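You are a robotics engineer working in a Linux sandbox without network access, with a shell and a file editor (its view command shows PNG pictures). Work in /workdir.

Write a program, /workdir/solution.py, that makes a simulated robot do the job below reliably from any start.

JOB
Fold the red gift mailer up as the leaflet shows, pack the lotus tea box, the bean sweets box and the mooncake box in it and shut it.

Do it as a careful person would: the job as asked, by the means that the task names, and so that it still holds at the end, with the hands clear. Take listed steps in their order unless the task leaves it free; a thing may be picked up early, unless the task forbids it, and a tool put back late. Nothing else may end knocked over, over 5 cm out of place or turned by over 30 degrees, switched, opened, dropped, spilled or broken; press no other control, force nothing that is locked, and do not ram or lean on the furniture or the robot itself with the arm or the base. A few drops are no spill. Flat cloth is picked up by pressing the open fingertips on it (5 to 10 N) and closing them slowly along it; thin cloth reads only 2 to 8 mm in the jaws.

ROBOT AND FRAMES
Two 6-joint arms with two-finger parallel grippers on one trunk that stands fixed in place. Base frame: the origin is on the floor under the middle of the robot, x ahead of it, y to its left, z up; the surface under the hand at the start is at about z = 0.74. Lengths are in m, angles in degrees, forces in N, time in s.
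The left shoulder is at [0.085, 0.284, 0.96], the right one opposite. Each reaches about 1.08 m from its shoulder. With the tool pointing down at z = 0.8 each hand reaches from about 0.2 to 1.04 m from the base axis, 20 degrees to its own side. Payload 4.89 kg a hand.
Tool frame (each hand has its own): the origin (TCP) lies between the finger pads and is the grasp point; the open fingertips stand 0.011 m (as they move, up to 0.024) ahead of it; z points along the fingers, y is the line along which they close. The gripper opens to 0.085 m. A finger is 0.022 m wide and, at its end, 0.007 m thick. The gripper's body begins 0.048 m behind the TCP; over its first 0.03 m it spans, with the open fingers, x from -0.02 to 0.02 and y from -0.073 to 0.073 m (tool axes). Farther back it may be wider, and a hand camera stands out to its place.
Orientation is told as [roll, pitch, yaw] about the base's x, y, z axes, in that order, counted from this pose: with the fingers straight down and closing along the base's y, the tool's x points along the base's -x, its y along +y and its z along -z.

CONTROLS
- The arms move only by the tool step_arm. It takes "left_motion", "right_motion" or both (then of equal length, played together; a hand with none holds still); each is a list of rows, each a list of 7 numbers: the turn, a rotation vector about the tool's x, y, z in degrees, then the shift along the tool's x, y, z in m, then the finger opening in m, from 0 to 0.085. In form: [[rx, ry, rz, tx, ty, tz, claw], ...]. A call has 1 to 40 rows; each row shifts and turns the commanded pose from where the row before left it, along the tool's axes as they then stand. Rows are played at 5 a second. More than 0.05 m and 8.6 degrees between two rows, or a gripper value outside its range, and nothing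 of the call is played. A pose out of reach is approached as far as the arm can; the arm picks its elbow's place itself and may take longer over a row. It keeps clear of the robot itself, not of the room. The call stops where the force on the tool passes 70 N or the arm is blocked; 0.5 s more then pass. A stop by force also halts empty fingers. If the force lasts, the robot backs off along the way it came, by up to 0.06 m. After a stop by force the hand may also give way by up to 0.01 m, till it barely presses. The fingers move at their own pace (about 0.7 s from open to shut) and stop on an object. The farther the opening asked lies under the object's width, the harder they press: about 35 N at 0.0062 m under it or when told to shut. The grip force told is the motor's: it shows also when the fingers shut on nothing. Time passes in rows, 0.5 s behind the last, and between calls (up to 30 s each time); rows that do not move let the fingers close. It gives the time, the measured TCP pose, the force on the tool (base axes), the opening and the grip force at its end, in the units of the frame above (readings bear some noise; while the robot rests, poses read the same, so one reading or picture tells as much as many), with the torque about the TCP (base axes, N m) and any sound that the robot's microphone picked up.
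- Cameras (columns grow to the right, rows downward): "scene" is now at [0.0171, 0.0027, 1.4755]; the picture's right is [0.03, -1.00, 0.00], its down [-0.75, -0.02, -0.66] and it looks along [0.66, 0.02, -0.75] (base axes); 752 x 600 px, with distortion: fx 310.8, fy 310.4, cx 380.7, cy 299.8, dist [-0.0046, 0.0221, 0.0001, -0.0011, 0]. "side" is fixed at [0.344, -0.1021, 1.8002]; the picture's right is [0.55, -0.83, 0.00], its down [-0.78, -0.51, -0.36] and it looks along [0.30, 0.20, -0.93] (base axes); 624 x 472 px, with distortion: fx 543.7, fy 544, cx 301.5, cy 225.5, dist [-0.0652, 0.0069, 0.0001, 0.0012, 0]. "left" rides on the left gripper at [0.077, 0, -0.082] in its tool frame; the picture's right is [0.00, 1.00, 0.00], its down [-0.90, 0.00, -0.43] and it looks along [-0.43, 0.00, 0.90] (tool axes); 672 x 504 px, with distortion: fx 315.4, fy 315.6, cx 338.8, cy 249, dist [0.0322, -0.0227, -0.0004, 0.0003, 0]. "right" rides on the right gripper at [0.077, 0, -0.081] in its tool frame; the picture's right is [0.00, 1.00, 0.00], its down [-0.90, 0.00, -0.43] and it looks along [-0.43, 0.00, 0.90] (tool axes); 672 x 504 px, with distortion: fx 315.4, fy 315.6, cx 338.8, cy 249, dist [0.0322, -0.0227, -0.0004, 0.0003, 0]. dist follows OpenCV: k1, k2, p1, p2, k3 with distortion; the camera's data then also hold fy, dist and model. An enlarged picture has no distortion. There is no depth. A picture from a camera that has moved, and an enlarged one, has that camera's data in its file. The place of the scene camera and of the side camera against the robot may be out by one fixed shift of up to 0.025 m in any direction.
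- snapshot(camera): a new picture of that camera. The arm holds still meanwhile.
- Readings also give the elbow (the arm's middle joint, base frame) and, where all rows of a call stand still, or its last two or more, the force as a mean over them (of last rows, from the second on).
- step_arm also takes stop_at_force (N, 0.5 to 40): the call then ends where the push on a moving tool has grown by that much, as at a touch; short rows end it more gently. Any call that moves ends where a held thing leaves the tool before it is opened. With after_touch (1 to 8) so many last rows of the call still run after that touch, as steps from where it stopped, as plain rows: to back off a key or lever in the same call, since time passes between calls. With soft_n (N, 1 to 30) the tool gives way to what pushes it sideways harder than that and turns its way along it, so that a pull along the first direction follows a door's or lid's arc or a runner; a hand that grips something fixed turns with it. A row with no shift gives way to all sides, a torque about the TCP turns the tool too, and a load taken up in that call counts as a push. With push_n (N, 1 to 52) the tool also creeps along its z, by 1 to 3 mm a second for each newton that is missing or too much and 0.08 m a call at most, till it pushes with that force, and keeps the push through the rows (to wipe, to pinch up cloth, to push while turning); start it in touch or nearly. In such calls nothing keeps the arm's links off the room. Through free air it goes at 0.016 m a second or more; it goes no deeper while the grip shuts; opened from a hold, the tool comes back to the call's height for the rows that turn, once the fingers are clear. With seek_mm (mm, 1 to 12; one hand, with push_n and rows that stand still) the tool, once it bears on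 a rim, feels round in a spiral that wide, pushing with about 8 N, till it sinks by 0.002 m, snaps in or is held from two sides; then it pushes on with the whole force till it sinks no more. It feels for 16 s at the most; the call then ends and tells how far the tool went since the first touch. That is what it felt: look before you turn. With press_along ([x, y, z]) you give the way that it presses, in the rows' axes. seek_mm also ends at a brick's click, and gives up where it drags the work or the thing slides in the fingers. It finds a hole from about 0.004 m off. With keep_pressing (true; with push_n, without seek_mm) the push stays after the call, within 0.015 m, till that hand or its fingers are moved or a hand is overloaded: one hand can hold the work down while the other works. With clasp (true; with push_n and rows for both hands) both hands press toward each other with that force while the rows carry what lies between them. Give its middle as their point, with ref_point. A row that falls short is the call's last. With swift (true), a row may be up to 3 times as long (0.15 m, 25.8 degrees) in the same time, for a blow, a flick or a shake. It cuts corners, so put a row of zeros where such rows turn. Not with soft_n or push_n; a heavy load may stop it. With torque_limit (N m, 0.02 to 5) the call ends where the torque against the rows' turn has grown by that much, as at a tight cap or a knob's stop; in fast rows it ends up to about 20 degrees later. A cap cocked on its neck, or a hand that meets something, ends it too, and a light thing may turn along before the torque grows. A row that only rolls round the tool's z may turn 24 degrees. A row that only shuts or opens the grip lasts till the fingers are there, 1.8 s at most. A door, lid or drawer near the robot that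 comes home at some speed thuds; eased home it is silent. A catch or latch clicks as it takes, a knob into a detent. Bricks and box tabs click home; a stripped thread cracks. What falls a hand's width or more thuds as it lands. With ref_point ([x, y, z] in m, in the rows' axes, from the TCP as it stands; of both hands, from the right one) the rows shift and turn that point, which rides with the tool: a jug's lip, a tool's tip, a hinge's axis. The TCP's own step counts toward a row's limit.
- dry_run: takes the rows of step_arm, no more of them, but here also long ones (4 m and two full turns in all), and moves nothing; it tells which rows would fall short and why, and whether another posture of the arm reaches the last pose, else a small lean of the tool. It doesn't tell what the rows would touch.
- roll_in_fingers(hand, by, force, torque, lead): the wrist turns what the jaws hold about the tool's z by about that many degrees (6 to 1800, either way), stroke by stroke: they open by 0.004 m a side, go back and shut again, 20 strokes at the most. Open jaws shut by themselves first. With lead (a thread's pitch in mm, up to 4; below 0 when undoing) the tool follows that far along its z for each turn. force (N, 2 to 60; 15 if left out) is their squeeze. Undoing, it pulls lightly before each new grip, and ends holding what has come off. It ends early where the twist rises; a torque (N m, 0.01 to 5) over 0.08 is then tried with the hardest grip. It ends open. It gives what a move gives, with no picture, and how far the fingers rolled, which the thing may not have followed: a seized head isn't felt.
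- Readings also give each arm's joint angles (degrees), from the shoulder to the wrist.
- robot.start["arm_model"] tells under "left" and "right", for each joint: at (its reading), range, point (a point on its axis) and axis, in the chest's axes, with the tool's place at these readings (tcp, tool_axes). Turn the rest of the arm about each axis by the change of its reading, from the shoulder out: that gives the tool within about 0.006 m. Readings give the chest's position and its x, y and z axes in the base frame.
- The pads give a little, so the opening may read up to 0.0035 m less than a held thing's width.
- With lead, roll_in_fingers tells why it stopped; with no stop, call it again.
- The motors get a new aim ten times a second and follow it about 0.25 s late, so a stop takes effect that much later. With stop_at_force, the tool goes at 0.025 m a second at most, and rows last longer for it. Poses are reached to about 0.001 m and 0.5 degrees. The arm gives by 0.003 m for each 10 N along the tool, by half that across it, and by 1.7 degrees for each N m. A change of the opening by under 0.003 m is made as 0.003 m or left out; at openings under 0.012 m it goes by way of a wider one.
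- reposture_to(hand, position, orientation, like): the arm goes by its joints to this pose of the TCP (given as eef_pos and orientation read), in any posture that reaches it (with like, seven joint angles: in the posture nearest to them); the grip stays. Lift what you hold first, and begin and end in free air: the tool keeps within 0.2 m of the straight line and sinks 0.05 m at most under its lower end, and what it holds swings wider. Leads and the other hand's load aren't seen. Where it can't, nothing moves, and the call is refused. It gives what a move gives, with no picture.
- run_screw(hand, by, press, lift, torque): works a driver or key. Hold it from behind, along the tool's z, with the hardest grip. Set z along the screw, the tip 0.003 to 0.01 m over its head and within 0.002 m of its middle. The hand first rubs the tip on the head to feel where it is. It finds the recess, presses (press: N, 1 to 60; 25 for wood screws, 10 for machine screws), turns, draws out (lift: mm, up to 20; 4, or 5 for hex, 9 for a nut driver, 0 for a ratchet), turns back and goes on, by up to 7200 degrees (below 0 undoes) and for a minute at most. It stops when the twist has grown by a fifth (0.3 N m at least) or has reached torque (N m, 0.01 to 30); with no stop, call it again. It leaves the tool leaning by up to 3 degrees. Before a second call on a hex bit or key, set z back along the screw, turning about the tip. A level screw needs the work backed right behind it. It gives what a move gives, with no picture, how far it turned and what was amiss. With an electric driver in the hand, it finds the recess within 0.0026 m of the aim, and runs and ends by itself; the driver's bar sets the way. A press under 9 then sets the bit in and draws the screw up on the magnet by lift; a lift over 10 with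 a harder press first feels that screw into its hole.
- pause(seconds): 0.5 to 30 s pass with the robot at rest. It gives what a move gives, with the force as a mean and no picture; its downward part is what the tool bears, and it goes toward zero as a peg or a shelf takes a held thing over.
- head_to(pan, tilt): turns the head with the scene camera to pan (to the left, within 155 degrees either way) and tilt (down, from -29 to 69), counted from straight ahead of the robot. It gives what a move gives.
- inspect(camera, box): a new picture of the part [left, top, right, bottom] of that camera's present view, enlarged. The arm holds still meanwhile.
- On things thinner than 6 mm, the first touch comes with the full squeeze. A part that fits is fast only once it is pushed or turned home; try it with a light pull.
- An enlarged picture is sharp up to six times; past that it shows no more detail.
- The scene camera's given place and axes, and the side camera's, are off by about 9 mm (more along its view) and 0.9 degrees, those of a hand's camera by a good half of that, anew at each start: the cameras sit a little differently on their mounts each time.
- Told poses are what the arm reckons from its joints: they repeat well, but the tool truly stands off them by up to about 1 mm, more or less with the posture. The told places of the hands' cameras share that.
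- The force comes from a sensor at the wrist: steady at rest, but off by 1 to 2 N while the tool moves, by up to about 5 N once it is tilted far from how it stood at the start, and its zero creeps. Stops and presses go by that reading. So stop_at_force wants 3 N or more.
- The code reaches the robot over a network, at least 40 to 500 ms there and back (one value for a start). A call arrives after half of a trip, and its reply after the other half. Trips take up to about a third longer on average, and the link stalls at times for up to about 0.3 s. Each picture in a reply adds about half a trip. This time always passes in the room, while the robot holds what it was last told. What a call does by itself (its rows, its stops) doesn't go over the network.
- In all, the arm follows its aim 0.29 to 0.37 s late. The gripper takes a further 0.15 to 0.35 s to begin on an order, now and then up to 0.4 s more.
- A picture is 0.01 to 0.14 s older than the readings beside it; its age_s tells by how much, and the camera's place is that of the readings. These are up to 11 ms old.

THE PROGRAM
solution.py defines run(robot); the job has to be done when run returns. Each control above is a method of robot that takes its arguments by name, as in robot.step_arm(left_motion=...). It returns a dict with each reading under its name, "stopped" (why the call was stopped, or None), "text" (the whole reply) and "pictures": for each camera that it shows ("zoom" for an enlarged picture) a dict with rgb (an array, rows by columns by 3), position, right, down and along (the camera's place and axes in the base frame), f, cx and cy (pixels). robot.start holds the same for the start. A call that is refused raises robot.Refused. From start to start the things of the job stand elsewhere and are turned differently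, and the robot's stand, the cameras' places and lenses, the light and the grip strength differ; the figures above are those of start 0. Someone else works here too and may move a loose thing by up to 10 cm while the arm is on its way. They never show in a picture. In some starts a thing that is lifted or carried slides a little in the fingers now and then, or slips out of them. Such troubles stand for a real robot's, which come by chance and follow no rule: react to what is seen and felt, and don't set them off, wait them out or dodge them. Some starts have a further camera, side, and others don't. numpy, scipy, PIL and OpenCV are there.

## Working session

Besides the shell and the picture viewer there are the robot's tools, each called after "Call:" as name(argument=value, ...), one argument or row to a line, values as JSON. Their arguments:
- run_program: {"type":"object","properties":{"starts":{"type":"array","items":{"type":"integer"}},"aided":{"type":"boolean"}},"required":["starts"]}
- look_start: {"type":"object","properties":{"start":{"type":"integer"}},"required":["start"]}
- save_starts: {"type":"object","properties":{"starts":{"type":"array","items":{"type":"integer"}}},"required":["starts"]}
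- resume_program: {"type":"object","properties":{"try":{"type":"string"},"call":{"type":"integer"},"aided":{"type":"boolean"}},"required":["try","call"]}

Start 0 reads:
t: 0.0
left_eef_pos: [0.5973, 0.3819, 0.9931]
left_orientation: [0.0, 0.0, 0.1]
left_wrist_force: [0.0, 0.0, 0.0]
left_wrist_torque: [0.0, 0.0, 0.0]
left_width: 0.0851
left_grip_force: 0.1
left_joint angles: [-10.3, 7.9, 0.0, 104.0, 111.8, 90.0, -10.3]
left_elbow: [0.118, 0.4239, 1.3811]
right_eef_pos: [0.6131, -0.1668, 0.9877]
right_orientation: [0.1, 0.1, 0.2]
right_wrist_force: [0.0, 0.0, 0.0]
right_wrist_torque: [0.0, 0.0, 0.0]
right_width: 0.0851
right_grip_force: 0.1
right_joint angles: [11.8, 17.2, 0.0, 93.1, 110.3, 89.9, 11.7]
right_elbow: [0.1819, -0.387, 1.3659]
chest position: [-0.0001, 0.0001, 0.96]
chest axes: [[1.0, 0.0004, 0.0], [-0.0004, 1.0, 0.0], [0.0, 0.0, 1.0]]
head pan, tilt: [1.5, 48.7]
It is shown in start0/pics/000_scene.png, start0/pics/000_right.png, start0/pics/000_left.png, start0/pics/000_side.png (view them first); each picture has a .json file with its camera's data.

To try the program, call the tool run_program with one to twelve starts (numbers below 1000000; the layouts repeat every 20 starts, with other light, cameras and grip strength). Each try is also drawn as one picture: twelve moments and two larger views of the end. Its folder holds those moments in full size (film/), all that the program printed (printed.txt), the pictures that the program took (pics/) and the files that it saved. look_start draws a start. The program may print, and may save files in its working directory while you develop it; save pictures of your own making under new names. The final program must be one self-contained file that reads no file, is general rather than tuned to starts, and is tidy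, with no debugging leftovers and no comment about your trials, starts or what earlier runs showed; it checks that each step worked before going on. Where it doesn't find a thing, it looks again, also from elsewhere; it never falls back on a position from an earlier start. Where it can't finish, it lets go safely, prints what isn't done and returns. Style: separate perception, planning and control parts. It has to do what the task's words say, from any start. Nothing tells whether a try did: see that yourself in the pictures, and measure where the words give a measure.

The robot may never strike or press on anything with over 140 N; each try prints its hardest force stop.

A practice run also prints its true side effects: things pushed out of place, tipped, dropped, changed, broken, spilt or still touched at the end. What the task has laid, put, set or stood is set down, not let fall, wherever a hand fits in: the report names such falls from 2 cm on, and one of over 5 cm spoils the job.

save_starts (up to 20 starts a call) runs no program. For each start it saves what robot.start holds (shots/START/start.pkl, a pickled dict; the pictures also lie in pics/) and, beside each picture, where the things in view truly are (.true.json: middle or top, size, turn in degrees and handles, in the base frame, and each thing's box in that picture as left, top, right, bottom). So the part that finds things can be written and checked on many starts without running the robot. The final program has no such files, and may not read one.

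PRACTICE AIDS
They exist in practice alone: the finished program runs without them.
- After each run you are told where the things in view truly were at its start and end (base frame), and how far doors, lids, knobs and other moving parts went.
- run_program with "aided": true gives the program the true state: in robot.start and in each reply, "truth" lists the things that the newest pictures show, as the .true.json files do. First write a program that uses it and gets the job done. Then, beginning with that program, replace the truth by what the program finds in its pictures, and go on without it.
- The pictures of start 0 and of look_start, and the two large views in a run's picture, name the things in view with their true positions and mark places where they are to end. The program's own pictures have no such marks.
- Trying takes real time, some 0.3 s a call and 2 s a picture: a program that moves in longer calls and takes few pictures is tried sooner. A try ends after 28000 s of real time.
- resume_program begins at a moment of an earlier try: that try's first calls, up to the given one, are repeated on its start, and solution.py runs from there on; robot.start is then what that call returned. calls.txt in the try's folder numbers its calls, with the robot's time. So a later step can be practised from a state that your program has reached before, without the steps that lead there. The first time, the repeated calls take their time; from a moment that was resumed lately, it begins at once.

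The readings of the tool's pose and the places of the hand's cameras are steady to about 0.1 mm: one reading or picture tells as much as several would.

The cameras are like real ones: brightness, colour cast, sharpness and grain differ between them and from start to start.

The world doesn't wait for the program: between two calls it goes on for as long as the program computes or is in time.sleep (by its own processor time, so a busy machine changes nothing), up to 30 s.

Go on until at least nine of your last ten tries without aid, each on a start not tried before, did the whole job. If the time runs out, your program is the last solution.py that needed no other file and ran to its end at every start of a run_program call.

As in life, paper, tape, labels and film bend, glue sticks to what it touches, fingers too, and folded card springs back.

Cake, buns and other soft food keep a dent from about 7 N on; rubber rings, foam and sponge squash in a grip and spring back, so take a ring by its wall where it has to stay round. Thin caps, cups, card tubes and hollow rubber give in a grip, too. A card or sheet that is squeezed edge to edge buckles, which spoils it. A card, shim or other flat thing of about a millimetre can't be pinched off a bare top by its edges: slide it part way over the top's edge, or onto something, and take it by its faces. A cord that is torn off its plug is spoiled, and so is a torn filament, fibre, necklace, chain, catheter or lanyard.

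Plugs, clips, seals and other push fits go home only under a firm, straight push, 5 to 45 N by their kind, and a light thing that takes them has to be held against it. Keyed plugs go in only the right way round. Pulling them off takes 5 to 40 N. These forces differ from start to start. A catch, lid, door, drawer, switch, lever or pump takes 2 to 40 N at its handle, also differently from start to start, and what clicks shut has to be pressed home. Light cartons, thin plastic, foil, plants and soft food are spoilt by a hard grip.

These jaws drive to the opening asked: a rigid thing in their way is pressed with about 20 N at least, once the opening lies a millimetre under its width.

```bash
cd /workdir; ls -laR . | head -50; for f in start0/pics/*.json; do echo $f; cat $f; echo; done; nproc; free -g; python3 -c "import cv2,scipy,numpy;print(cv2.__version__,scipy.__version__,numpy.__version__)"; pip list 2>/dev/null
```

```text
.:
total 16
drwxr-xr-x  4 agent agent 4096 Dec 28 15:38 .
drwxr-xr-x 22 root  root  4096 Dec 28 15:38 ..
drwxr-xr-x  2 agent agent 4096 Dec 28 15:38 pics
drwxr-xr-x  3 agent agent 4096 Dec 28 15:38 start0

./pics:
total 8
drwxr-xr-x 2 agent agent 4096 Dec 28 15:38 .
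drwxr-xr-x 4 agent agent 4096 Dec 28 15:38 ..

./start0:
total 12
drwxr-xr-x 3 agent agent 4096 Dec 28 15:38 .
drwxr-xr-x 4 agent agent 4096 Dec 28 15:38 ..
drwxr-xr-x 2 agent agent 4096 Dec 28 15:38 pics

./start0/pics:
total 1832
drwxr-xr-x 2 agent agent   4096 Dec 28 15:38 .
drwxr-xr-x 3 agent agent   4096 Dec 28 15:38 ..
-rw-r--r-- 1 agent agent    275 Jan  1  1970 000_left.json
-rw-r--r-- 1 agent agent 450864 Jan  1  1970 000_left.png
-rw-r--r-- 1 agent agent    272 Jan  1  1970 000_right.json
-rw-r--r-- 1 agent agent 375252 Jan  1  1970 000_right.png
-rw-r--r-- 1 agent agent    273 Jan  1  1970 000_scene.json
-rw-r--r-- 1 agent agent 645302 Jan  1  1970 000_scene.png
-rw-r--r-- 1 agent agent    275 Jan  1  1970 000_side.json
-rw-r--r-- 1 agent agent 371759 Jan  1  1970 000_side.png
start0/pics/000_left.json
{"position": [0.5205, 0.3818, 1.0749], "right": [-0.0021, 1.0, -0.002], "down": [0.9031, 0.0028, 0.4294], "along": [0.4294, -0.0009, -0.9031], "f": 315.4, "cx": 338.8, "cy": 249.0, "fy": 315.6, "dist": [0.0322, -0.0227, -0.0004, 0.0003, 0], "model": "radial", "age_s": 0.042}
start0/pics/000_right.json
{"position": [0.537, -0.1664, 1.0672], "right": [-0.004, 1.0, 0.001], "down": [0.9035, 0.0032, 0.4286], "along": [0.4286, 0.0026, -0.9035], "f": 315.4, "cx": 338.8, "cy": 249.0, "fy": 315.6, "dist": [0.0322, -0.0227, -0.0004, 0.0003, 0], "model": "radial", "age_s": 0.028}
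start0/pics/000_scene.json
{"position": [0.0171, 0.0027, 1.4755], "right": [0.0269, -0.9996, 0.0], "down": [-0.751, -0.0202, -0.66], "along": [0.6598, 0.0177, -0.7513], "f": 310.8, "cx": 380.7, "cy": 299.8, "fy": 310.4, "dist": [-0.0046, 0.0221, 0.0001, -0.0011, 0], "model": "radial", "age_s": 0.05}
start0/pics/000_side.json
{"position": [0.344, -0.1021, 1.8002], "right": [0.552, -0.8338, 0.0], "down": [-0.7765, -0.5141, -0.3643], "along": [0.3038, 0.2011, -0.9313], "f": 543.7, "cx": 301.5, "cy": 225.5, "fy": 544.0, "dist": [-0.0652, 0.0069, 0.0001, 0.0012, 0], "model": "radial", "age_s": 0.028}
2
               total        used        free      shared  buff/cache   available
Mem:               3           0           3           0           0           3
Swap:              0           0           0
4.12.0 1.16.1 2.3.5
```

View /workdir/start0/pics/000_scene.png

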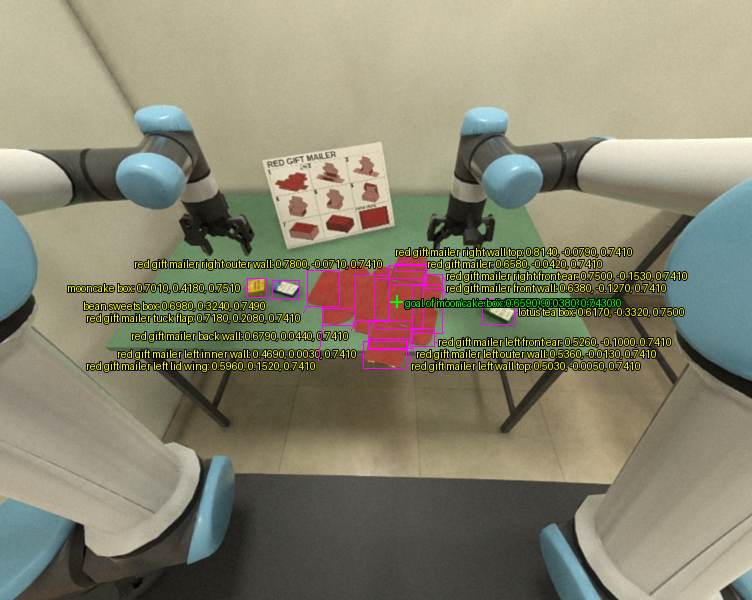

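View /workdir/start0/pics/000_right.png

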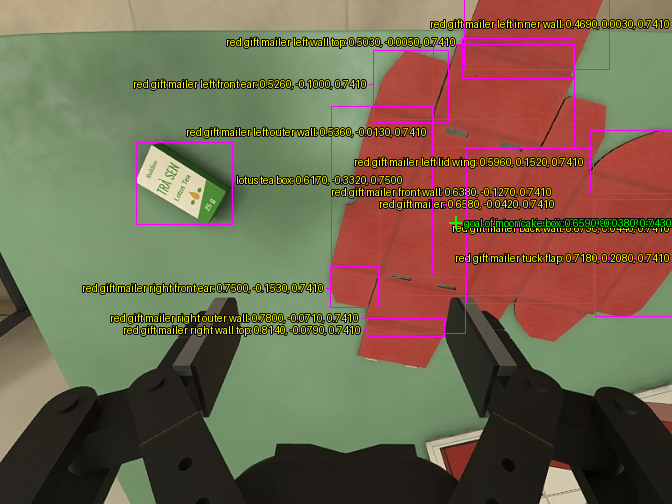

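View /workdir/start0/pics/000_left.png

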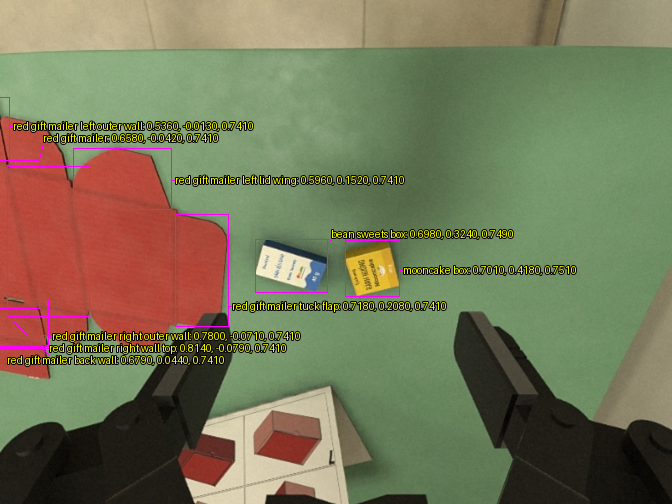

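View /workdir/start0/pics/000_side.png

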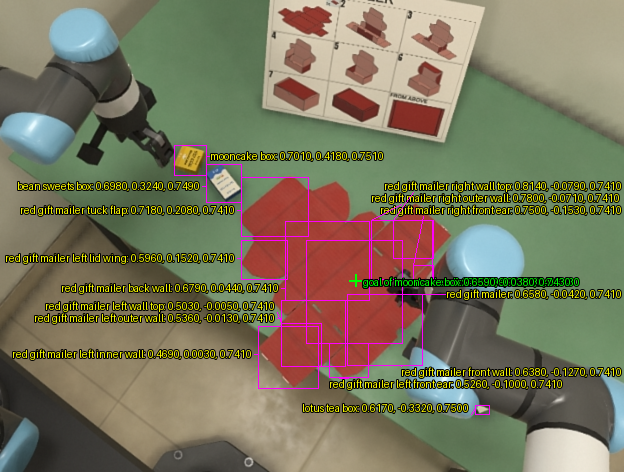

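Call:
save_starts(
  starts=[0,1,2,3,4,5,6,7,8,9,10,11,12,13,14,15,16,17,18,19],
)

```text
shots/0: start.pkl, pics/000_scene.true.json, pics/000_right.true.json, pics/000_left.true.json, pics/000_side.true.json
shots/1: start.pkl, pics/000_scene.true.json, pics/000_right.true.json, pics/000_left.true.json, pics/000_side.true.json
shots/2: start.pkl, pics/000_scene.true.json, pics/000_right.true.json, pics/000_left.true.json, pics/000_side.true.json
shots/3: start.pkl, pics/000_scene.true.json, pics/000_right.true.json, pics/000_left.true.json, pics/000_side.true.json
shots/4: start.pkl, pics/000_scene.true.json, pics/000_right.true.json, pics/000_left.true.json, pics/000_side.true.json
shots/5: start.pkl, pics/000_scene.true.json, pics/000_right.true.json, pics/000_left.true.json, pics/000_side.true.json
shots/6: start.pkl, pics/000_scene.true.json, pics/000_right.true.json, pics/000_left.true.json, pics/000_side.true.json
shots/7: start.pkl, pics/000_scene.true.json, pics/000_right.true.json, pics/000_left.true.json, pics/000_side.true.json
shots/8: start.pkl, pics/000_scene.true.json, pics/000_right.true.json, pics/000_left.true.json, pics/000_side.true.json
shots/9: start.pkl, pics/000_scene.true.json, pics/000_right.true.json, pics/000_left.true.json, pics/000_side.true.json
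shots/10: start.pkl, pics/000_scene.true.json, pics/000_right.true.json, pics/000_left.true.json, pics/000_side.true.json
shots/11: start.pkl, pics/000_scene.true.json, pics/000_right.true.json, pics/000_left.true.json, pics/000_side.true.json
shots/12: start.pkl, pics/000_scene.true.json, pics/000_right.true.json, pics/000_left.true.json, pics/000_side.true.json
shots/13: start.pkl, pics/000_scene.true.json, pics/000_right.true.json, pics/000_left.true.json, pics/000_side.true.json
shots/14: start.pkl, pics/000_scene.true.json, pics/000_right.true.json, pics/000_left.true.json, pics/000_side.true.json
shots/15: start.pkl, pics/000_scene.true.json, pics/000_right.true.json, pics/000_left.true.json, pics/000_side.true.json
shots/16: start.pkl, pics/000_scene.true.json, pics/000_right.true.json, pics/000_left.true.json, pics/000_side.true.json
shots/17: start.pkl, pics/000_scene.true.json, pics/000_right.true.json, pics/000_left.true.json, pics/000_side.true.json
shots/18: start.pkl, pics/000_scene.true.json, pics/000_right.true.json, pics/000_left.true.json, pics/000_side.true.json
shots/19: start.pkl, pics/000_scene.true.json, pics/000_right.true.json, pics/000_left.true.json, pics/000_side.true.json
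```

```bash
cd /workdir; ls shots/0 shots/0/pics; cat shots/0/pics/000_scene.true.json; echo; python3 -c "
import pickle
d=pickle.load(open('shots/0/start.pkl','rb'))
for k,v in d.items():
    if k=='pictures':
        for c,p in v.items(): print(c,{kk:(vv if kk!='rgb' else vv.shape) for kk,vv in p.items()})
    else: print(k,repr(v))
"
```

```text
shots/0:
pics
start.pkl

shots/0/pics:
000_left.json
000_left.png
000_left.true.json
000_right.json
000_right.png
000_right.true.json
000_scene.json
000_scene.png
000_scene.true.json
000_side.json
000_side.png
000_side.true.json
{"time_s": 0.0, "things": [{"name": "red gift mailer", "centre": [0.658, -0.042, 0.741], "size": [0.186, 0.113, 0.003], "yaw": -13.0, "tilt": 0, "foot_top_z": [0.74, 0.743], "box": [374, 278, 423, 329]}, {"name": "lotus tea box", "centre": [0.617, -0.332, 0.75], "size": [0.045, 0.08, 0.02], "yaw": 144.0, "tilt": 0, "foot_top_z": [0.74, 0.76], "box": [482, 299, 514, 324]}, {"name": "red gift mailer inside", "top": [0.659, -0.038, 0.743], "size": [0.142, 0.086], "yaw": -13.0}, {"name": "bean sweets box", "centre": [0.698, 0.324, 0.749], "size": [0.04, 0.075, 0.018], "yaw": 160.0, "tilt": 0, "foot_top_z": [0.74, 0.758], "box": [272, 280, 299, 298]}, {"name": "mooncake box", "centre": [0.701, 0.418, 0.751], "size": [0.052, 0.052, 0.022], "yaw": -164.0, "tilt": 0, "foot_top_z": [0.74, 0.762], "box": [247, 278, 266, 297]}, {"name": "red gift mailer front wall", "centre": [0.638, -0.127, 0.741], "moves": "turns", "axis": [-0.97, 0.23, 0.0], "pivot": [0.645, -0.097, 0.741], "now": 0.0, "shut_open": [90.0, 0.0], "box": [412, 285, 442, 333]}, {"name": "red gift mailer left front ear", "centre": [0.526, -0.1, 0.741], "handles": [[0.508, -0.091, 0.741]], "moves": "turns", "axis": [0.23, 0.97, 0.0], "pivot": [0.55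, -0.108, 0.741], "now": -0.0, "shut_open": [90.0, 0.0], "box": [410, 328, 434, 346]}, {"name": "red gift mailer right front ear", "centre": [0.75, -0.153, 0.741], "handles": [[0.77, -0.154, 0.741]], "moves": "turns", "axis": [-0.23, -0.97, 0.0], "pivot": [0.725, -0.149, 0.741], "now": -0.0, "shut_open": [90.0, 0.0], "box": [424, 274, 442, 288]}, {"name": "red gift mailer left outer wall", "centre": [0.536, -0.013, 0.741], "moves": "turns", "axis": [0.23, 0.97, 0.0], "pivot": [0.567, -0.02, 0.741], "now": -0.0, "shut_open": [90.0, 0.0], "box": [368, 321, 412, 348]}, {"name": "red gift mailer right outer wall", "centre": [0.78, -0.071, 0.741], "moves": "turns", "axis": [-0.23, -0.97, 0.0], "pivot": [0.749, -0.064, 0.741], "now": -0.0, "shut_open": [90.0, 0.0], "box": [389, 265, 426, 284]}, {"name": "red gift mailer left wall top", "centre": [0.503, -0.005, 0.741], "moves": "turns", "axis": [0.23, 0.97, 0.0], "pivot": [0.506, -0.006, 0.741], "now": -0.0, "shut_open": [90.0, 0.0], "box": [369, 338, 407, 349]}, {"name": "red gift mailer tuck flap", "centre": [0.718, 0.208, 0.741], "handles": [[0.722, 0.228, 0.741]], "moves": "turns", "axis": [0.97, -0.23, 0.0], "pivot": [0.711, 0.181, 0.741], "now": -0.0, "shut_open": [90.0, 0.0], "box": [307, 270, 339, 306]}, {"name": "red gift mailer right wall top", "centre": [0.814, -0.079, 0.741], "moves": "turns", "axis": [-0.23, -0.97, 0.0], "pivot": [0.81, -0.078, 0.741], "now": 0.0, "shut_open": [90.0, 0.0], "box": [395, 264, 426, 271]}, {"name": "red gift mailer back wall", "centre": [0.679, 0.044, 0.741], "moves": "turns", "axis": [0.97, -0.23, 0.0], "pivot": [0.671, 0.013, 0.741], "now": -0.0, "shut_open": [90.0, 0.0], "box": [355, 275, 389, 320]}, {"name": "red gift mailer left inner wall", "centre": [0.469, 0.003, 0.741], "handles":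 [[0.447, 0.008, 0.741]], "moves": "turns", "axis": [0.23, 0.97, 0.0], "pivot": [0.499, -0.004, 0.741], "now": -0.0, "shut_open": [90.0, 0.0], "box": [363, 341, 406, 368]}, {"name": "red gift mailer left lid wing", "centre": [0.596, 0.152, 0.741], "handles": [[0.577, 0.169, 0.741]], "moves": "turns", "axis": [0.23, 0.97, 0.0], "pivot": [0.618, 0.145, 0.741], "now": 0.0, "shut_open": [90.0, 0.0], "box": [322, 308, 355, 325]}]}
stopped None
text 't: 0.0\nleft_eef_pos: [0.5973, 0.3819, 0.9931]\nleft_orientation: [0.0, 0.0, 0.1]\nleft_wrist_force: [0.0, 0.0, 0.0]\nleft_wrist_torque: [0.0, 0.0, 0.0]\nleft_width: 0.0851\nleft_grip_force: 0.1\nleft_joint angles: [-10.3, 7.9, 0.0, 104.0, 111.8, 90.0, -10.3]\nleft_elbow: [0.118, 0.4239, 1.3811]\nright_eef_pos: [0.6131, -0.1668, 0.9877]\nright_orientation: [0.1, 0.1, 0.2]\nright_wrist_force: [0.0, 0.0, 0.0]\nright_wrist_torque: [0.0, 0.0, 0.0]\nright_width: 0.0851\nright_grip_force: 0.1\nright_joint angles: [11.8, 17.2, 0.0, 93.1, 110.3, 89.9, 11.7]\nright_elbow: [0.1819, -0.387, 1.3659]\nchest position: [-0.0001, 0.0001, 0.96]\nchest axes: [[1.0, 0.0004, 0.0], [-0.0004, 1.0, 0.0], [0.0, 0.0, 1.0]]\nhead pan, tilt: [1.5, 48.7]'
t 0.0
left_eef_pos [0.5973, 0.3819, 0.9931]
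left_orientation [0.0, 0.0, 0.1]
left_wrist_force [0.0, 0.0, 0.0]
left_wrist_torque [0.0, 0.0, 0.0]
left_width 0.0851
left_grip_force 0.1
left_joint angles [-10.3, 7.9, 0.0, 104.0, 111.8, 90.0, -10.3]
left_elbow [0.118, 0.4239, 1.3811]
right_eef_pos [0.6131, -0.1668, 0.9877]
right_orientation [0.1, 0.1, 0.2]
right_wrist_force [0.0, 0.0, 0.0]
right_wrist_torque [0.0, 0.0, 0.0]
right_width 0.0851
right_grip_force 0.1
right_joint angles [11.8, 17.2, 0.0, 93.1, 110.3, 89.9, 11.7]
right_elbow [0.1819, -0.387, 1.3659]
chest position [-0.0001, 0.0001, 0.96]
chest axes [[1.0, 0.0004, 0.0], [-0.0004, 1.0, 0.0], [0.0, 0.0, 1.0]]
head pan, tilt [1.5, 48.7]
scene {'position': array([0.0171, 0.0027, 1.4755]), 'right': array([ 0.0269, -0.9996,  0.    ]), 'down': array([-0.751 , -0.0202, -0.66  ]), 'along': array([ 0.6598,  0.0177, -0.7513]), 'f': 310.8, 'cx': 380.7, 'cy': 299.8, 'fy': 310.4, 'dist': array([-0.0046,  0.0221,  0.0001, -0.0011,  0.    ]), 'model': 'radial', 'age_s': 0.05, 'rgb': (600, 752, 3)}
right {'position': array([ 0.537 , -0.1664,  1.0672]), 'right': array([-0.004,  1.   ,  0.001]), 'down': array([0.9035, 0.0032, 0.4286]), 'along': array([ 0.4286,  0.0026, -0.9035]), 'f': 315.4, 'cx': 338.8, 'cy': 249.0, 'fy': 315.6, 'dist': array([ 0.0322, -0.0227, -0.0004,  0.0003,  0.    ]), 'model': 'radial', 'age_s': 0.028, 'rgb': (504, 672, 3)}
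left {'position': array([0.5205, 0.3818, 1.0749]), 'right': array([-0.0021,  1.    , -0.002 ]), 'down': array([0.9031, 0.0028, 0.4294]), 'along': array([ 4.294e-01, -9.000e-04, -9.031e-01]), 'f': 315.4, 'cx': 338.8, 'cy': 249.0, 'fy': 315.6, 'dist': array([ 0.0322, -0.0227, -0.0004,  0.0003,  0.    ]), 'model': 'radial', 'age_s': 0.042, 'rgb': (504, 672, 3)}
side {'position': array([ 0.344 , -0.1021,  1.8002]), 'right': array([ 0.552 , -0.8338,  0.    ]), 'down': array([-0.7765, -0.5141, -0.3643]), 'along': array([ 0.3038,  0.2011, -0.9313]), 'f': 543.7, 'cx': 301.5, 'cy': 225.5, 'fy': 544.0, 'dist': array([-0.0652,  0.0069,  0.0001,  0.0012,  0.    ]), 'model': 'radial', 'age_s': 0.028, 'rgb': (472, 624, 3)}
arm_model {'left': {'at': [-10.33, 7.86, 0.0, 103.97, 111.79, 89.97, -10.29], 'range': [[-170.0, 170.0], [-95.0, 112.0], [0.0, 0.0], [2.0, 164.0], [-66.0, 273.0], [-170.0, 170.0], [-175.0, 175.0]], 'point': [[0.06, 0.42, 0.0], [0.0847, 0.2842, 0.0], [0.0847, 0.2842, 0.0], [0.1184, 0.4235, 0.421], [0.4765, 0.4888, 0.2753], [0.4992, 0.3638, 0.2753], [0.5975, 0.3817, 0.1752]], 'axis': [[0.0, 0.0, -1.0], [-0.1793, 0.9838, 0.0], [0.0, 0.0, 0.0], [-0.1793, 0.9838, 0.0], [0.1793, -0.9838, 0.0], [0.9838, 0.1793, -0.0007], [0.0006, 0.0006, 1.0]], 'slides': [False, False, False, False, False, False, False], 'tcp': [0.5975, 0.3816, 0.0331], 'tool_axes': [[-1.0, -0.0006, 0.0006], [-0.0006, 1.0, -0.0006], [-0.0006, -0.0006, -1.0]]}, 'right': {'at': [11.81, 17.21, 0.0, 93.11, 110.26, 89.87, 11.68], 'range': [[-170.0, 170.0], [-95.0, 112.0], [0.0, 0.0], [2.0, 164.0], [-66.0, 273.0], [-170.0, 170.0], [-175.0, 175.0]], 'point': [[0.06, -0.42, 0.0], [0.0318, -0.2849, 0.0], [0.0318, -0.2849, 0.0], [0.1817, -0.3874, 0.406], [0.5415, -0.3122, 0.2698], [0.5155, -0.1879, 0.2698], [0.6133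, -0.1672, 0.1697]], 'axis': [[0.0, 0.0, 1.0], [-0.2047, 0.9788, 0.0], [0.0, 0.0, 0.0], [-0.2047, 0.9788, 0.0], [0.2047, -0.9788, 0.0], [-0.9788, -0.2047, 0.001], [-0.0014, 0.002, -1.0]], 'slides': [False, False, False, False, False, False, False], 'tcp': [0.6131, -0.1669, 0.0277], 'tool_axes': [[-1.0, -0.0022, 0.0014], [-0.0022, 1.0, 0.002], [-0.0014, 0.002, -1.0]]}}
```

```bash
cd /workdir; python3 -c "
from PIL import Image
ims=[Image.open(f'shots/{i}/pics/000_scene.png').crop((130,110,630,400)) for i in range(20)]
W,H=ims[0].size
for k in range(2):
    M=Image.new('RGB',(W*3,H*4))
    for j,im in enumerate(ims[k*12:k*12+12]): M.paste(im,((j%3)*W,(j//3)*H))
    M.save(f'/tmp/m{k}.png')
"
```

```text
(no output)
```

View /tmp/m0.png

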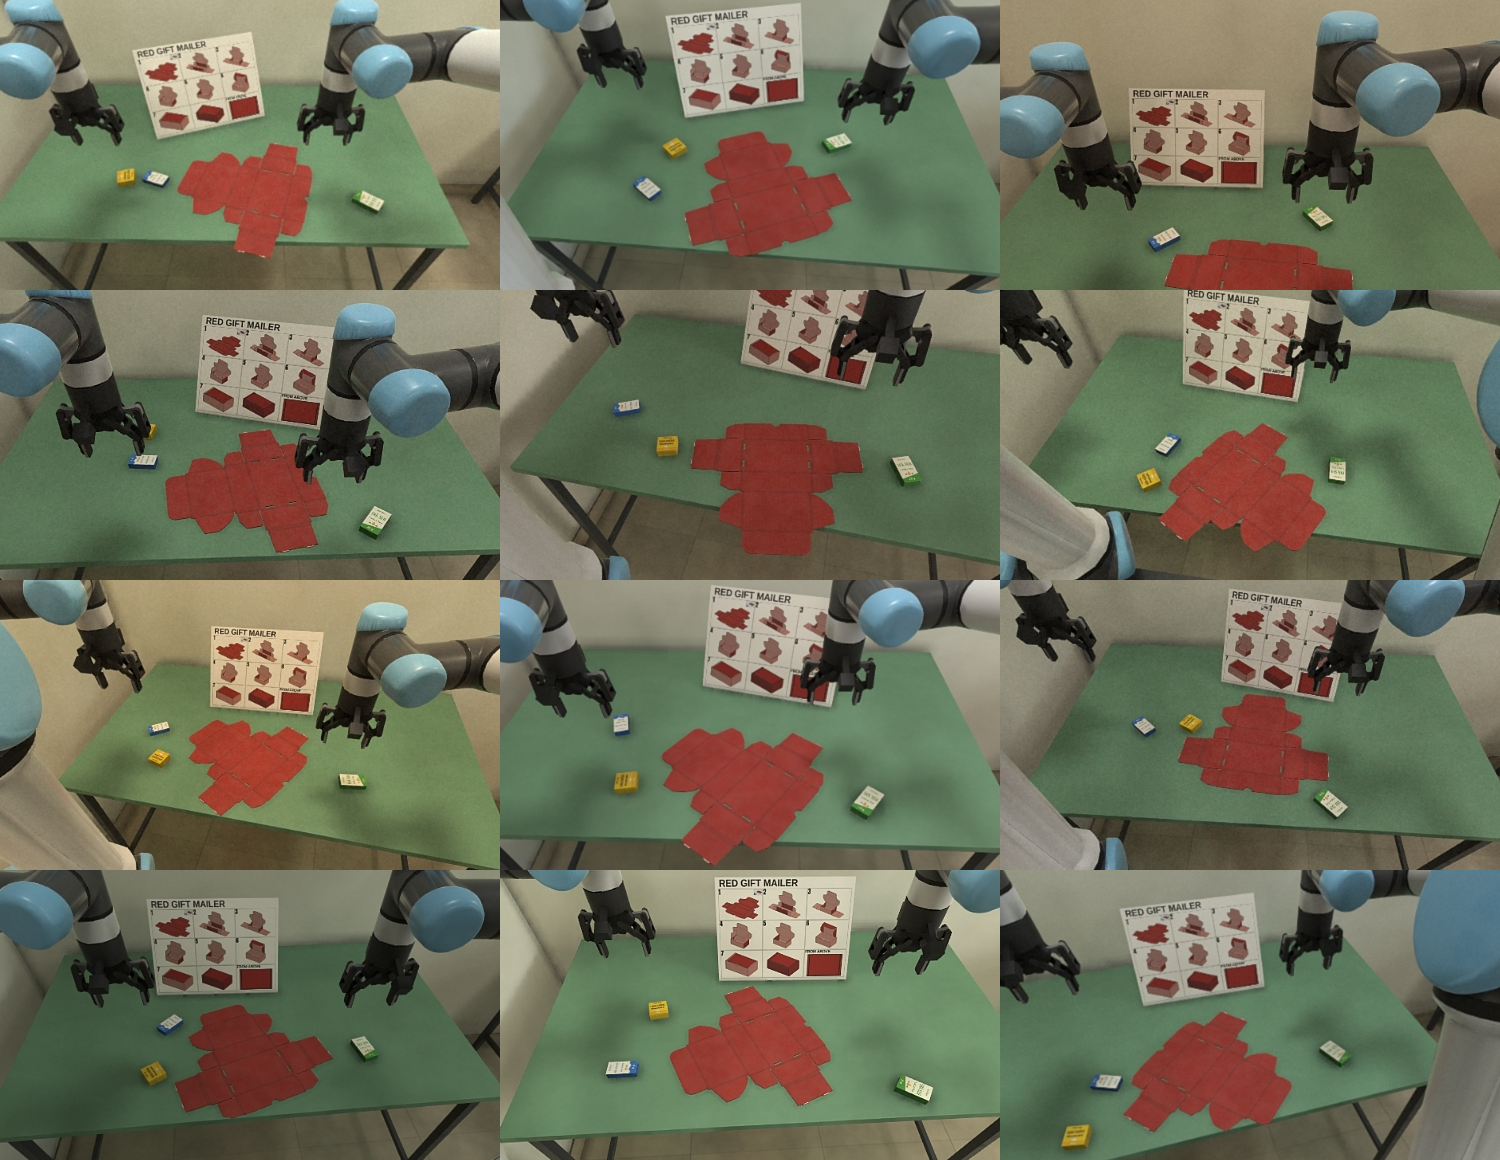

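View /tmp/m1.png

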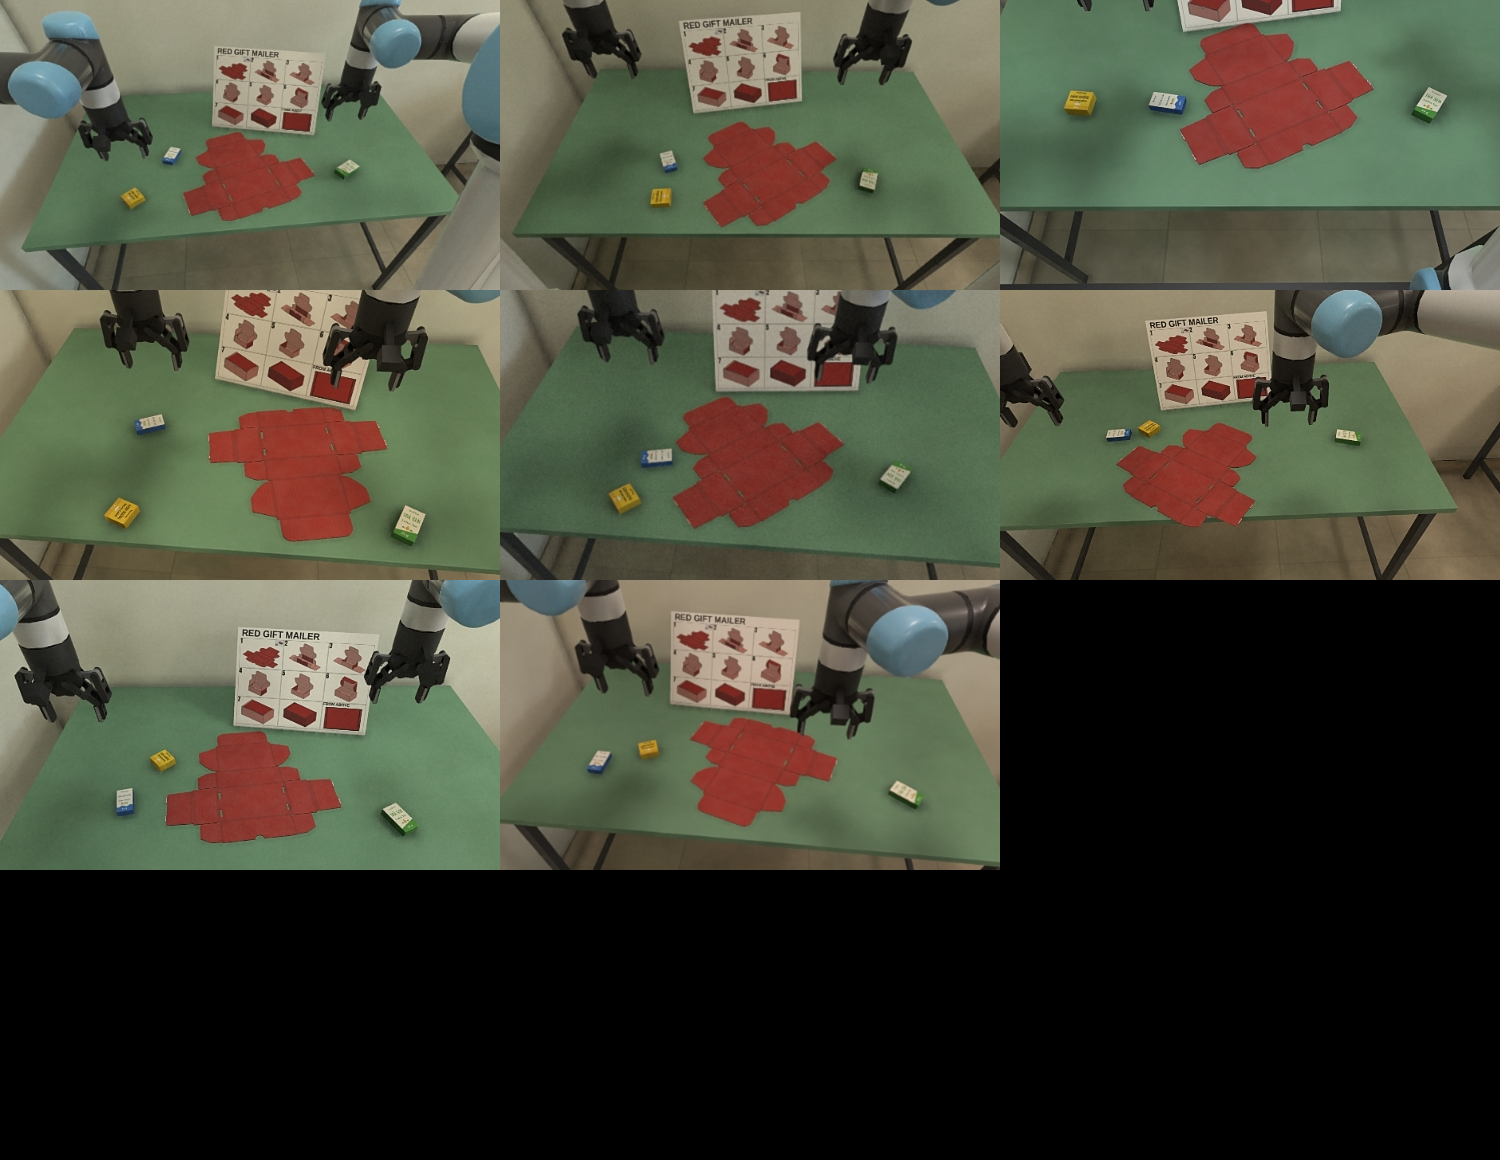

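```bash
cd /workdir; python3 -c "
import json,pickle,glob
for i in range(20):
    T={}
    for f in glob.glob(f'shots/{i}/pics/*.true.json'):
        for t in json.load(open(f))['things']: T[t['name']]=t
    d=pickle.load(open(f'shots/{i}/start.pkl','rb'))
    print(i,list(d['pictures']),d['left_eef_pos'],d['right_eef_pos'],d['chest position'])
    for n,t in T.items():
        if 'size' in t and 'inside' not in n: print('   ',n,t['centre'],t['size'],t['yaw'])
"
```

```text
0 ['scene', 'right', 'left', 'side'] [0.5973, 0.3819, 0.9931] [0.6131, -0.1668, 0.9877] [-0.0001, 0.0001, 0.96]
    red gift mailer [0.658, -0.042, 0.741] [0.186, 0.113, 0.003] -13.0
    lotus tea box [0.617, -0.332, 0.75] [0.045, 0.08, 0.02] 144.0
    bean sweets box [0.698, 0.324, 0.749] [0.04, 0.075, 0.018] 160.0
    mooncake box [0.701, 0.418, 0.751] [0.052, 0.052, 0.022] -164.0
1 ['scene', 'right', 'left', 'side'] [0.6555, 0.3622, 0.9752] [0.5756, -0.2364, 0.9802] [-0.0002, 0.0001, 0.96]
    red gift mailer [0.471, -0.034, 0.741] [0.186, 0.113, 0.003] -67.0
    lotus tea box [0.718, -0.232, 0.75] [0.045, 0.08, 0.02] -153.0
    bean sweets box [0.497, 0.312, 0.749] [0.04, 0.075, 0.018] 143.0
    mooncake box [0.651, 0.267, 0.751] [0.052, 0.052, 0.022] 137.0
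2 ['scene', 'right', 'left', 'side'] [0.5785, 0.2844, 1.0135] [0.5467, -0.1254, 1.0654] [-0.0, -0.0001, 0.96]
    red gift mailer [0.616, -0.014, 0.741] [0.186, 0.113, 0.003] 84.0
    lotus tea box [0.826, -0.178, 0.75] [0.045, 0.08, 0.02] 124.0
    bean sweets box [0.734, 0.243, 0.749] [0.04, 0.075, 0.018] -141.0
    mooncake box [0.527, 0.276, 0.751] [0.052, 0.052, 0.022] 87.0
3 ['scene', 'right', 'left', 'side'] [0.5766, 0.2214, 1.0265] [0.5311, -0.1799, 0.9882] [-0.0001, 0.0, 0.96]
    red gift mailer [0.767, -0.094, 0.741] [0.186, 0.113, 0.003] 11.0
    lotus tea box [0.609, -0.331, 0.75] [0.045, 0.08, 0.02] -130.0
    bean sweets box [0.853, 0.269, 0.749] [0.04, 0.075, 0.018] 175.0
    mooncake box [0.99, 0.284, 0.751] [0.052, 0.052, 0.022] 171.0
4 ['scene', 'right', 'left', 'side'] [0.5607, 0.4622, 1.074] [0.5561, -0.0689, 1.0736] [0.0001, -0.0001, 0.9598]
    red gift mailer [0.62, 0.093, 0.741] [0.186, 0.113, 0.003] 101.0
    lotus tea box [0.631, -0.24, 0.75] [0.045, 0.08, 0.02] -68.0
    bean sweets box [0.7, 0.564, 0.749] [0.04, 0.075, 0.018] -153.0
    mooncake box [0.581, 0.388, 0.751] [0.052, 0.052, 0.022] -73.0
5 ['scene', 'right', 'left', 'side'] [0.5041, 0.5264, 1.059] [0.6437, -0.0593, 0.9776] [0.0, 0.0001, 0.9599]
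    red gift mailer [0.479, 0.139, 0.741] [0.186, 0.113, 0.003] 149.0
    lotus tea box [0.531, -0.168, 0.75] [0.045, 0.08, 0.02] 88.0
    bean sweets box [0.558, 0.343, 0.749] [0.04, 0.075, 0.018] 70.0
    mooncake box [0.422, 0.356, 0.751] [0.052, 0.052, 0.022] 38.0
    mailer leaflet [0.927, 0.161, 0.873] [0.42, 0.193, 0.265] -95.0
6 ['scene', 'right', 'left', 'side'] [0.5531, 0.4846, 1.0681] [0.5546, -0.0822, 0.9893] [0.0, -0.0, 0.9601]
    red gift mailer [0.651, 0.149, 0.741] [0.186, 0.113, 0.003] -30.0
    lotus tea box [0.636, -0.16, 0.75] [0.045, 0.08, 0.02] 8.0
    bean sweets box [0.749, 0.554, 0.749] [0.04, 0.075, 0.018] -145.0
    mooncake box [0.603, 0.485, 0.751] [0.052, 0.052, 0.022] 74.0
7 ['scene', 'right', 'left', 'side'] [0.5712, 0.3809, 0.9909] [0.6436, -0.1328, 0.9762] [-0.0001, 0.0, 0.9599]
    red gift mailer [0.576, 0.024, 0.741] [0.186, 0.113, 0.003] -36.0
    lotus tea box [0.538, -0.237, 0.75] [0.045, 0.08, 0.02] -128.0
    bean sweets box [0.802, 0.432, 0.749] [0.04, 0.075, 0.018] 106.0
    mooncake box [0.582, 0.359, 0.751] [0.052, 0.052, 0.022] 10.0
8 ['scene', 'right', 'left', 'side'] [0.6126, 0.4865, 1.024] [0.5406, -0.149, 1.0205] [-0.0001, 0.0, 0.9599]
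    red gift mailer [0.548, 0.038, 0.741] [0.186, 0.113, 0.003] -95.0
    lotus tea box [0.397, -0.178, 0.75] [0.045, 0.08, 0.02] 135.0
    bean sweets box [0.649, 0.403, 0.749] [0.04, 0.075, 0.018] 139.0
    mooncake box [0.668, 0.251, 0.751] [0.052, 0.052, 0.022] -30.0
9 ['scene', 'right', 'left', 'side'] [0.5709, 0.1847, 1.0215] [0.525, -0.3404, 1.0218] [0.0001, 0.0002, 0.9601]
    red gift mailer [0.578, -0.109, 0.741] [0.186, 0.113, 0.003] -71.0
    lotus tea box [0.623, -0.437, 0.75] [0.045, 0.08, 0.02] -76.0
    bean sweets box [0.78, 0.143, 0.749] [0.04, 0.075, 0.018] -135.0
    mooncake box [0.586, 0.177, 0.751] [0.052, 0.052, 0.022] 30.0
10 ['scene', 'right', 'left', 'side'] [0.6931, 0.259, 1.011] [0.5921, -0.3347, 1.0139] [-0.0001, -0.0001, 0.96]
    red gift mailer [0.65, -0.084, 0.741] [0.186, 0.113, 0.003] 23.0
    lotus tea box [0.451, -0.419, 0.75] [0.045, 0.08, 0.02] 146.0
    bean sweets box [0.556, 0.32, 0.749] [0.04, 0.075, 0.018] 0.0
    mooncake box [0.771, 0.25, 0.751] [0.052, 0.052, 0.022] -81.0
11 ['scene', 'right', 'left', 'side'] [0.6343, 0.2165, 1.0701] [0.6688, -0.3433, 0.9955] [0.0, -0.0, 0.96]
    red gift mailer [0.667, -0.017, 0.741] [0.186, 0.113, 0.003] 135.0
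    lotus tea box [0.58, -0.418, 0.75] [0.045, 0.08, 0.02] -64.0
    bean sweets box [0.653, 0.219, 0.749] [0.04, 0.075, 0.018] 159.0
    mooncake box [0.502, 0.283, 0.751] [0.052, 0.052, 0.022] -100.0
12 ['scene', 'right', 'left', 'side'] [0.5549, 0.231, 0.9963] [0.6502, -0.3518, 1.0049] [0.0001, 0.0, 0.96]
    red gift mailer [0.658, -0.091, 0.741] [0.186, 0.113, 0.003] -73.0
    lotus tea box [0.686, -0.438, 0.75] [0.045, 0.08, 0.02] -148.0
    bean sweets box [0.82, 0.186, 0.749] [0.04, 0.075, 0.018] -111.0
    mooncake box [0.626, 0.294, 0.751] [0.052, 0.052, 0.022] -142.0
13 ['scene', 'right', 'left', 'side'] [0.6269, 0.3128, 1.0653] [0.5897, -0.2588, 1.0791] [0.0001, -0.0002, 0.9599]
    red gift mailer [0.569, -0.084, 0.741] [0.186, 0.113, 0.003] -55.0
    lotus tea box [0.563, -0.375, 0.75] [0.045, 0.08, 0.02] 67.0
    bean sweets box [0.635, 0.251, 0.749] [0.04, 0.075, 0.018] -69.0
    mooncake box [0.49, 0.248, 0.751] [0.052, 0.052, 0.022] 4.0
14 ['scene', 'right', 'left', 'side'] [0.5299, 0.1822, 1.0462] [0.6674, -0.3488, 1.0229] [-0.0001, -0.0, 0.9601]
    red gift mailer [0.574, -0.089, 0.741] [0.186, 0.113, 0.003] -63.0
    lotus tea box [0.577, -0.427, 0.75] [0.045, 0.08, 0.02] -126.0
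    bean sweets box [0.584, 0.165, 0.749] [0.04, 0.075, 0.018] -10.0
    mooncake box [0.582, 0.36, 0.751] [0.052, 0.052, 0.022] -95.0
15 ['scene', 'right', 'left', 'side'] [0.617, 0.2552, 1.0233] [0.5459, -0.1254, 1.0571] [0.0001, -0.0001, 0.9599]
    red gift mailer [0.702, -0.042, 0.741] [0.186, 0.113, 0.003] 100.0
    lotus tea box [0.464, -0.282, 0.75] [0.045, 0.08, 0.02] -117.0
    bean sweets box [0.724, 0.348, 0.749] [0.04, 0.075, 0.018] -156.0
    mooncake box [0.445, 0.34, 0.751] [0.052, 0.052, 0.022] 159.0
16 ['scene', 'right', 'left', 'side'] [0.6186, 0.2737, 1.0288] [0.5873, -0.1399, 1.0373] [0.0, -0.0, 0.96]
    red gift mailer [0.59, 0.0, 0.741] [0.186, 0.113, 0.003] -51.0
    lotus tea box [0.588, -0.321, 0.75] [0.045, 0.08, 0.02] 54.0
    bean sweets box [0.598, 0.266, 0.749] [0.04, 0.075, 0.018] -168.0
    mooncake box [0.47, 0.311, 0.751] [0.052, 0.052, 0.022] -141.0
17 ['scene', 'right', 'left', 'side'] [0.571, 0.4298, 1.0523] [0.552, -0.0966, 1.0458] [-0.0001, 0.0, 0.9601]
    red gift mailer [0.665, 0.188, 0.741] [0.186, 0.113, 0.003] -124.0
    lotus tea box [0.826, -0.344, 0.75] [0.045, 0.08, 0.02] -17.0
    bean sweets box [0.883, 0.422, 0.749] [0.04, 0.075, 0.018] 4.0
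    mooncake box [0.906, 0.323, 0.751] [0.052, 0.052, 0.022] 142.0
18 ['scene', 'right', 'left', 'side'] [0.5604, 0.3112, 1.0653] [0.6184, -0.3126, 1.0647] [0.0001, -0.0001, 0.96]
    red gift mailer [0.619, -0.025, 0.741] [0.186, 0.113, 0.003] -83.0
    lotus tea box [0.548, -0.388, 0.75] [0.045, 0.08, 0.02] -63.0
    bean sweets box [0.614, 0.307, 0.749] [0.04, 0.075, 0.018] -77.0
    mooncake box [0.768, 0.234, 0.751] [0.052, 0.052, 0.022] -139.0
19 ['scene', 'right', 'left', 'side'] [0.6029, 0.3212, 1.0731] [0.5537, -0.0856, 1.0373] [0.0001, 0.0, 0.9601]
    red gift mailer [0.808, 0.047, 0.741] [0.186, 0.113, 0.003] 73.0
    lotus tea box [0.656, -0.356, 0.75] [0.045, 0.08, 0.02] -36.0
    bean sweets box [0.692, 0.514, 0.749] [0.04, 0.075, 0.018] -92.0
    mooncake box [0.757, 0.387, 0.751] [0.052, 0.052, 0.022] -66.0
```

```bash
cd /workdir; cat > solution.py <<'EOF'
import numpy as np
from PIL import Image
def run(robot):
    print(robot.start.get('truth'))
    def z(cam, box, name):
        r = robot.inspect(camera=cam, box=box)
        p = r['pictures']['zoom']
        print(r['text'], {k:(v if k!='rgb' else v.shape) for k,v in p.items()})
        Image.fromarray(p['rgb']).save(name)
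    z('scene',[325,112,495,222],'leaf.png')
    for i in range(3):
        for j in range(3):
            z('scene',[335+j*47,122+i*30,335+j*47+60,122+i*30+42],f'leaf{i}{j}.png')
    z('scene',[290,220,480,350],'blank.png')
    print([m for m in dir(robot) if not m.startswith('_')])
EOF
```

```text
(no output)
```

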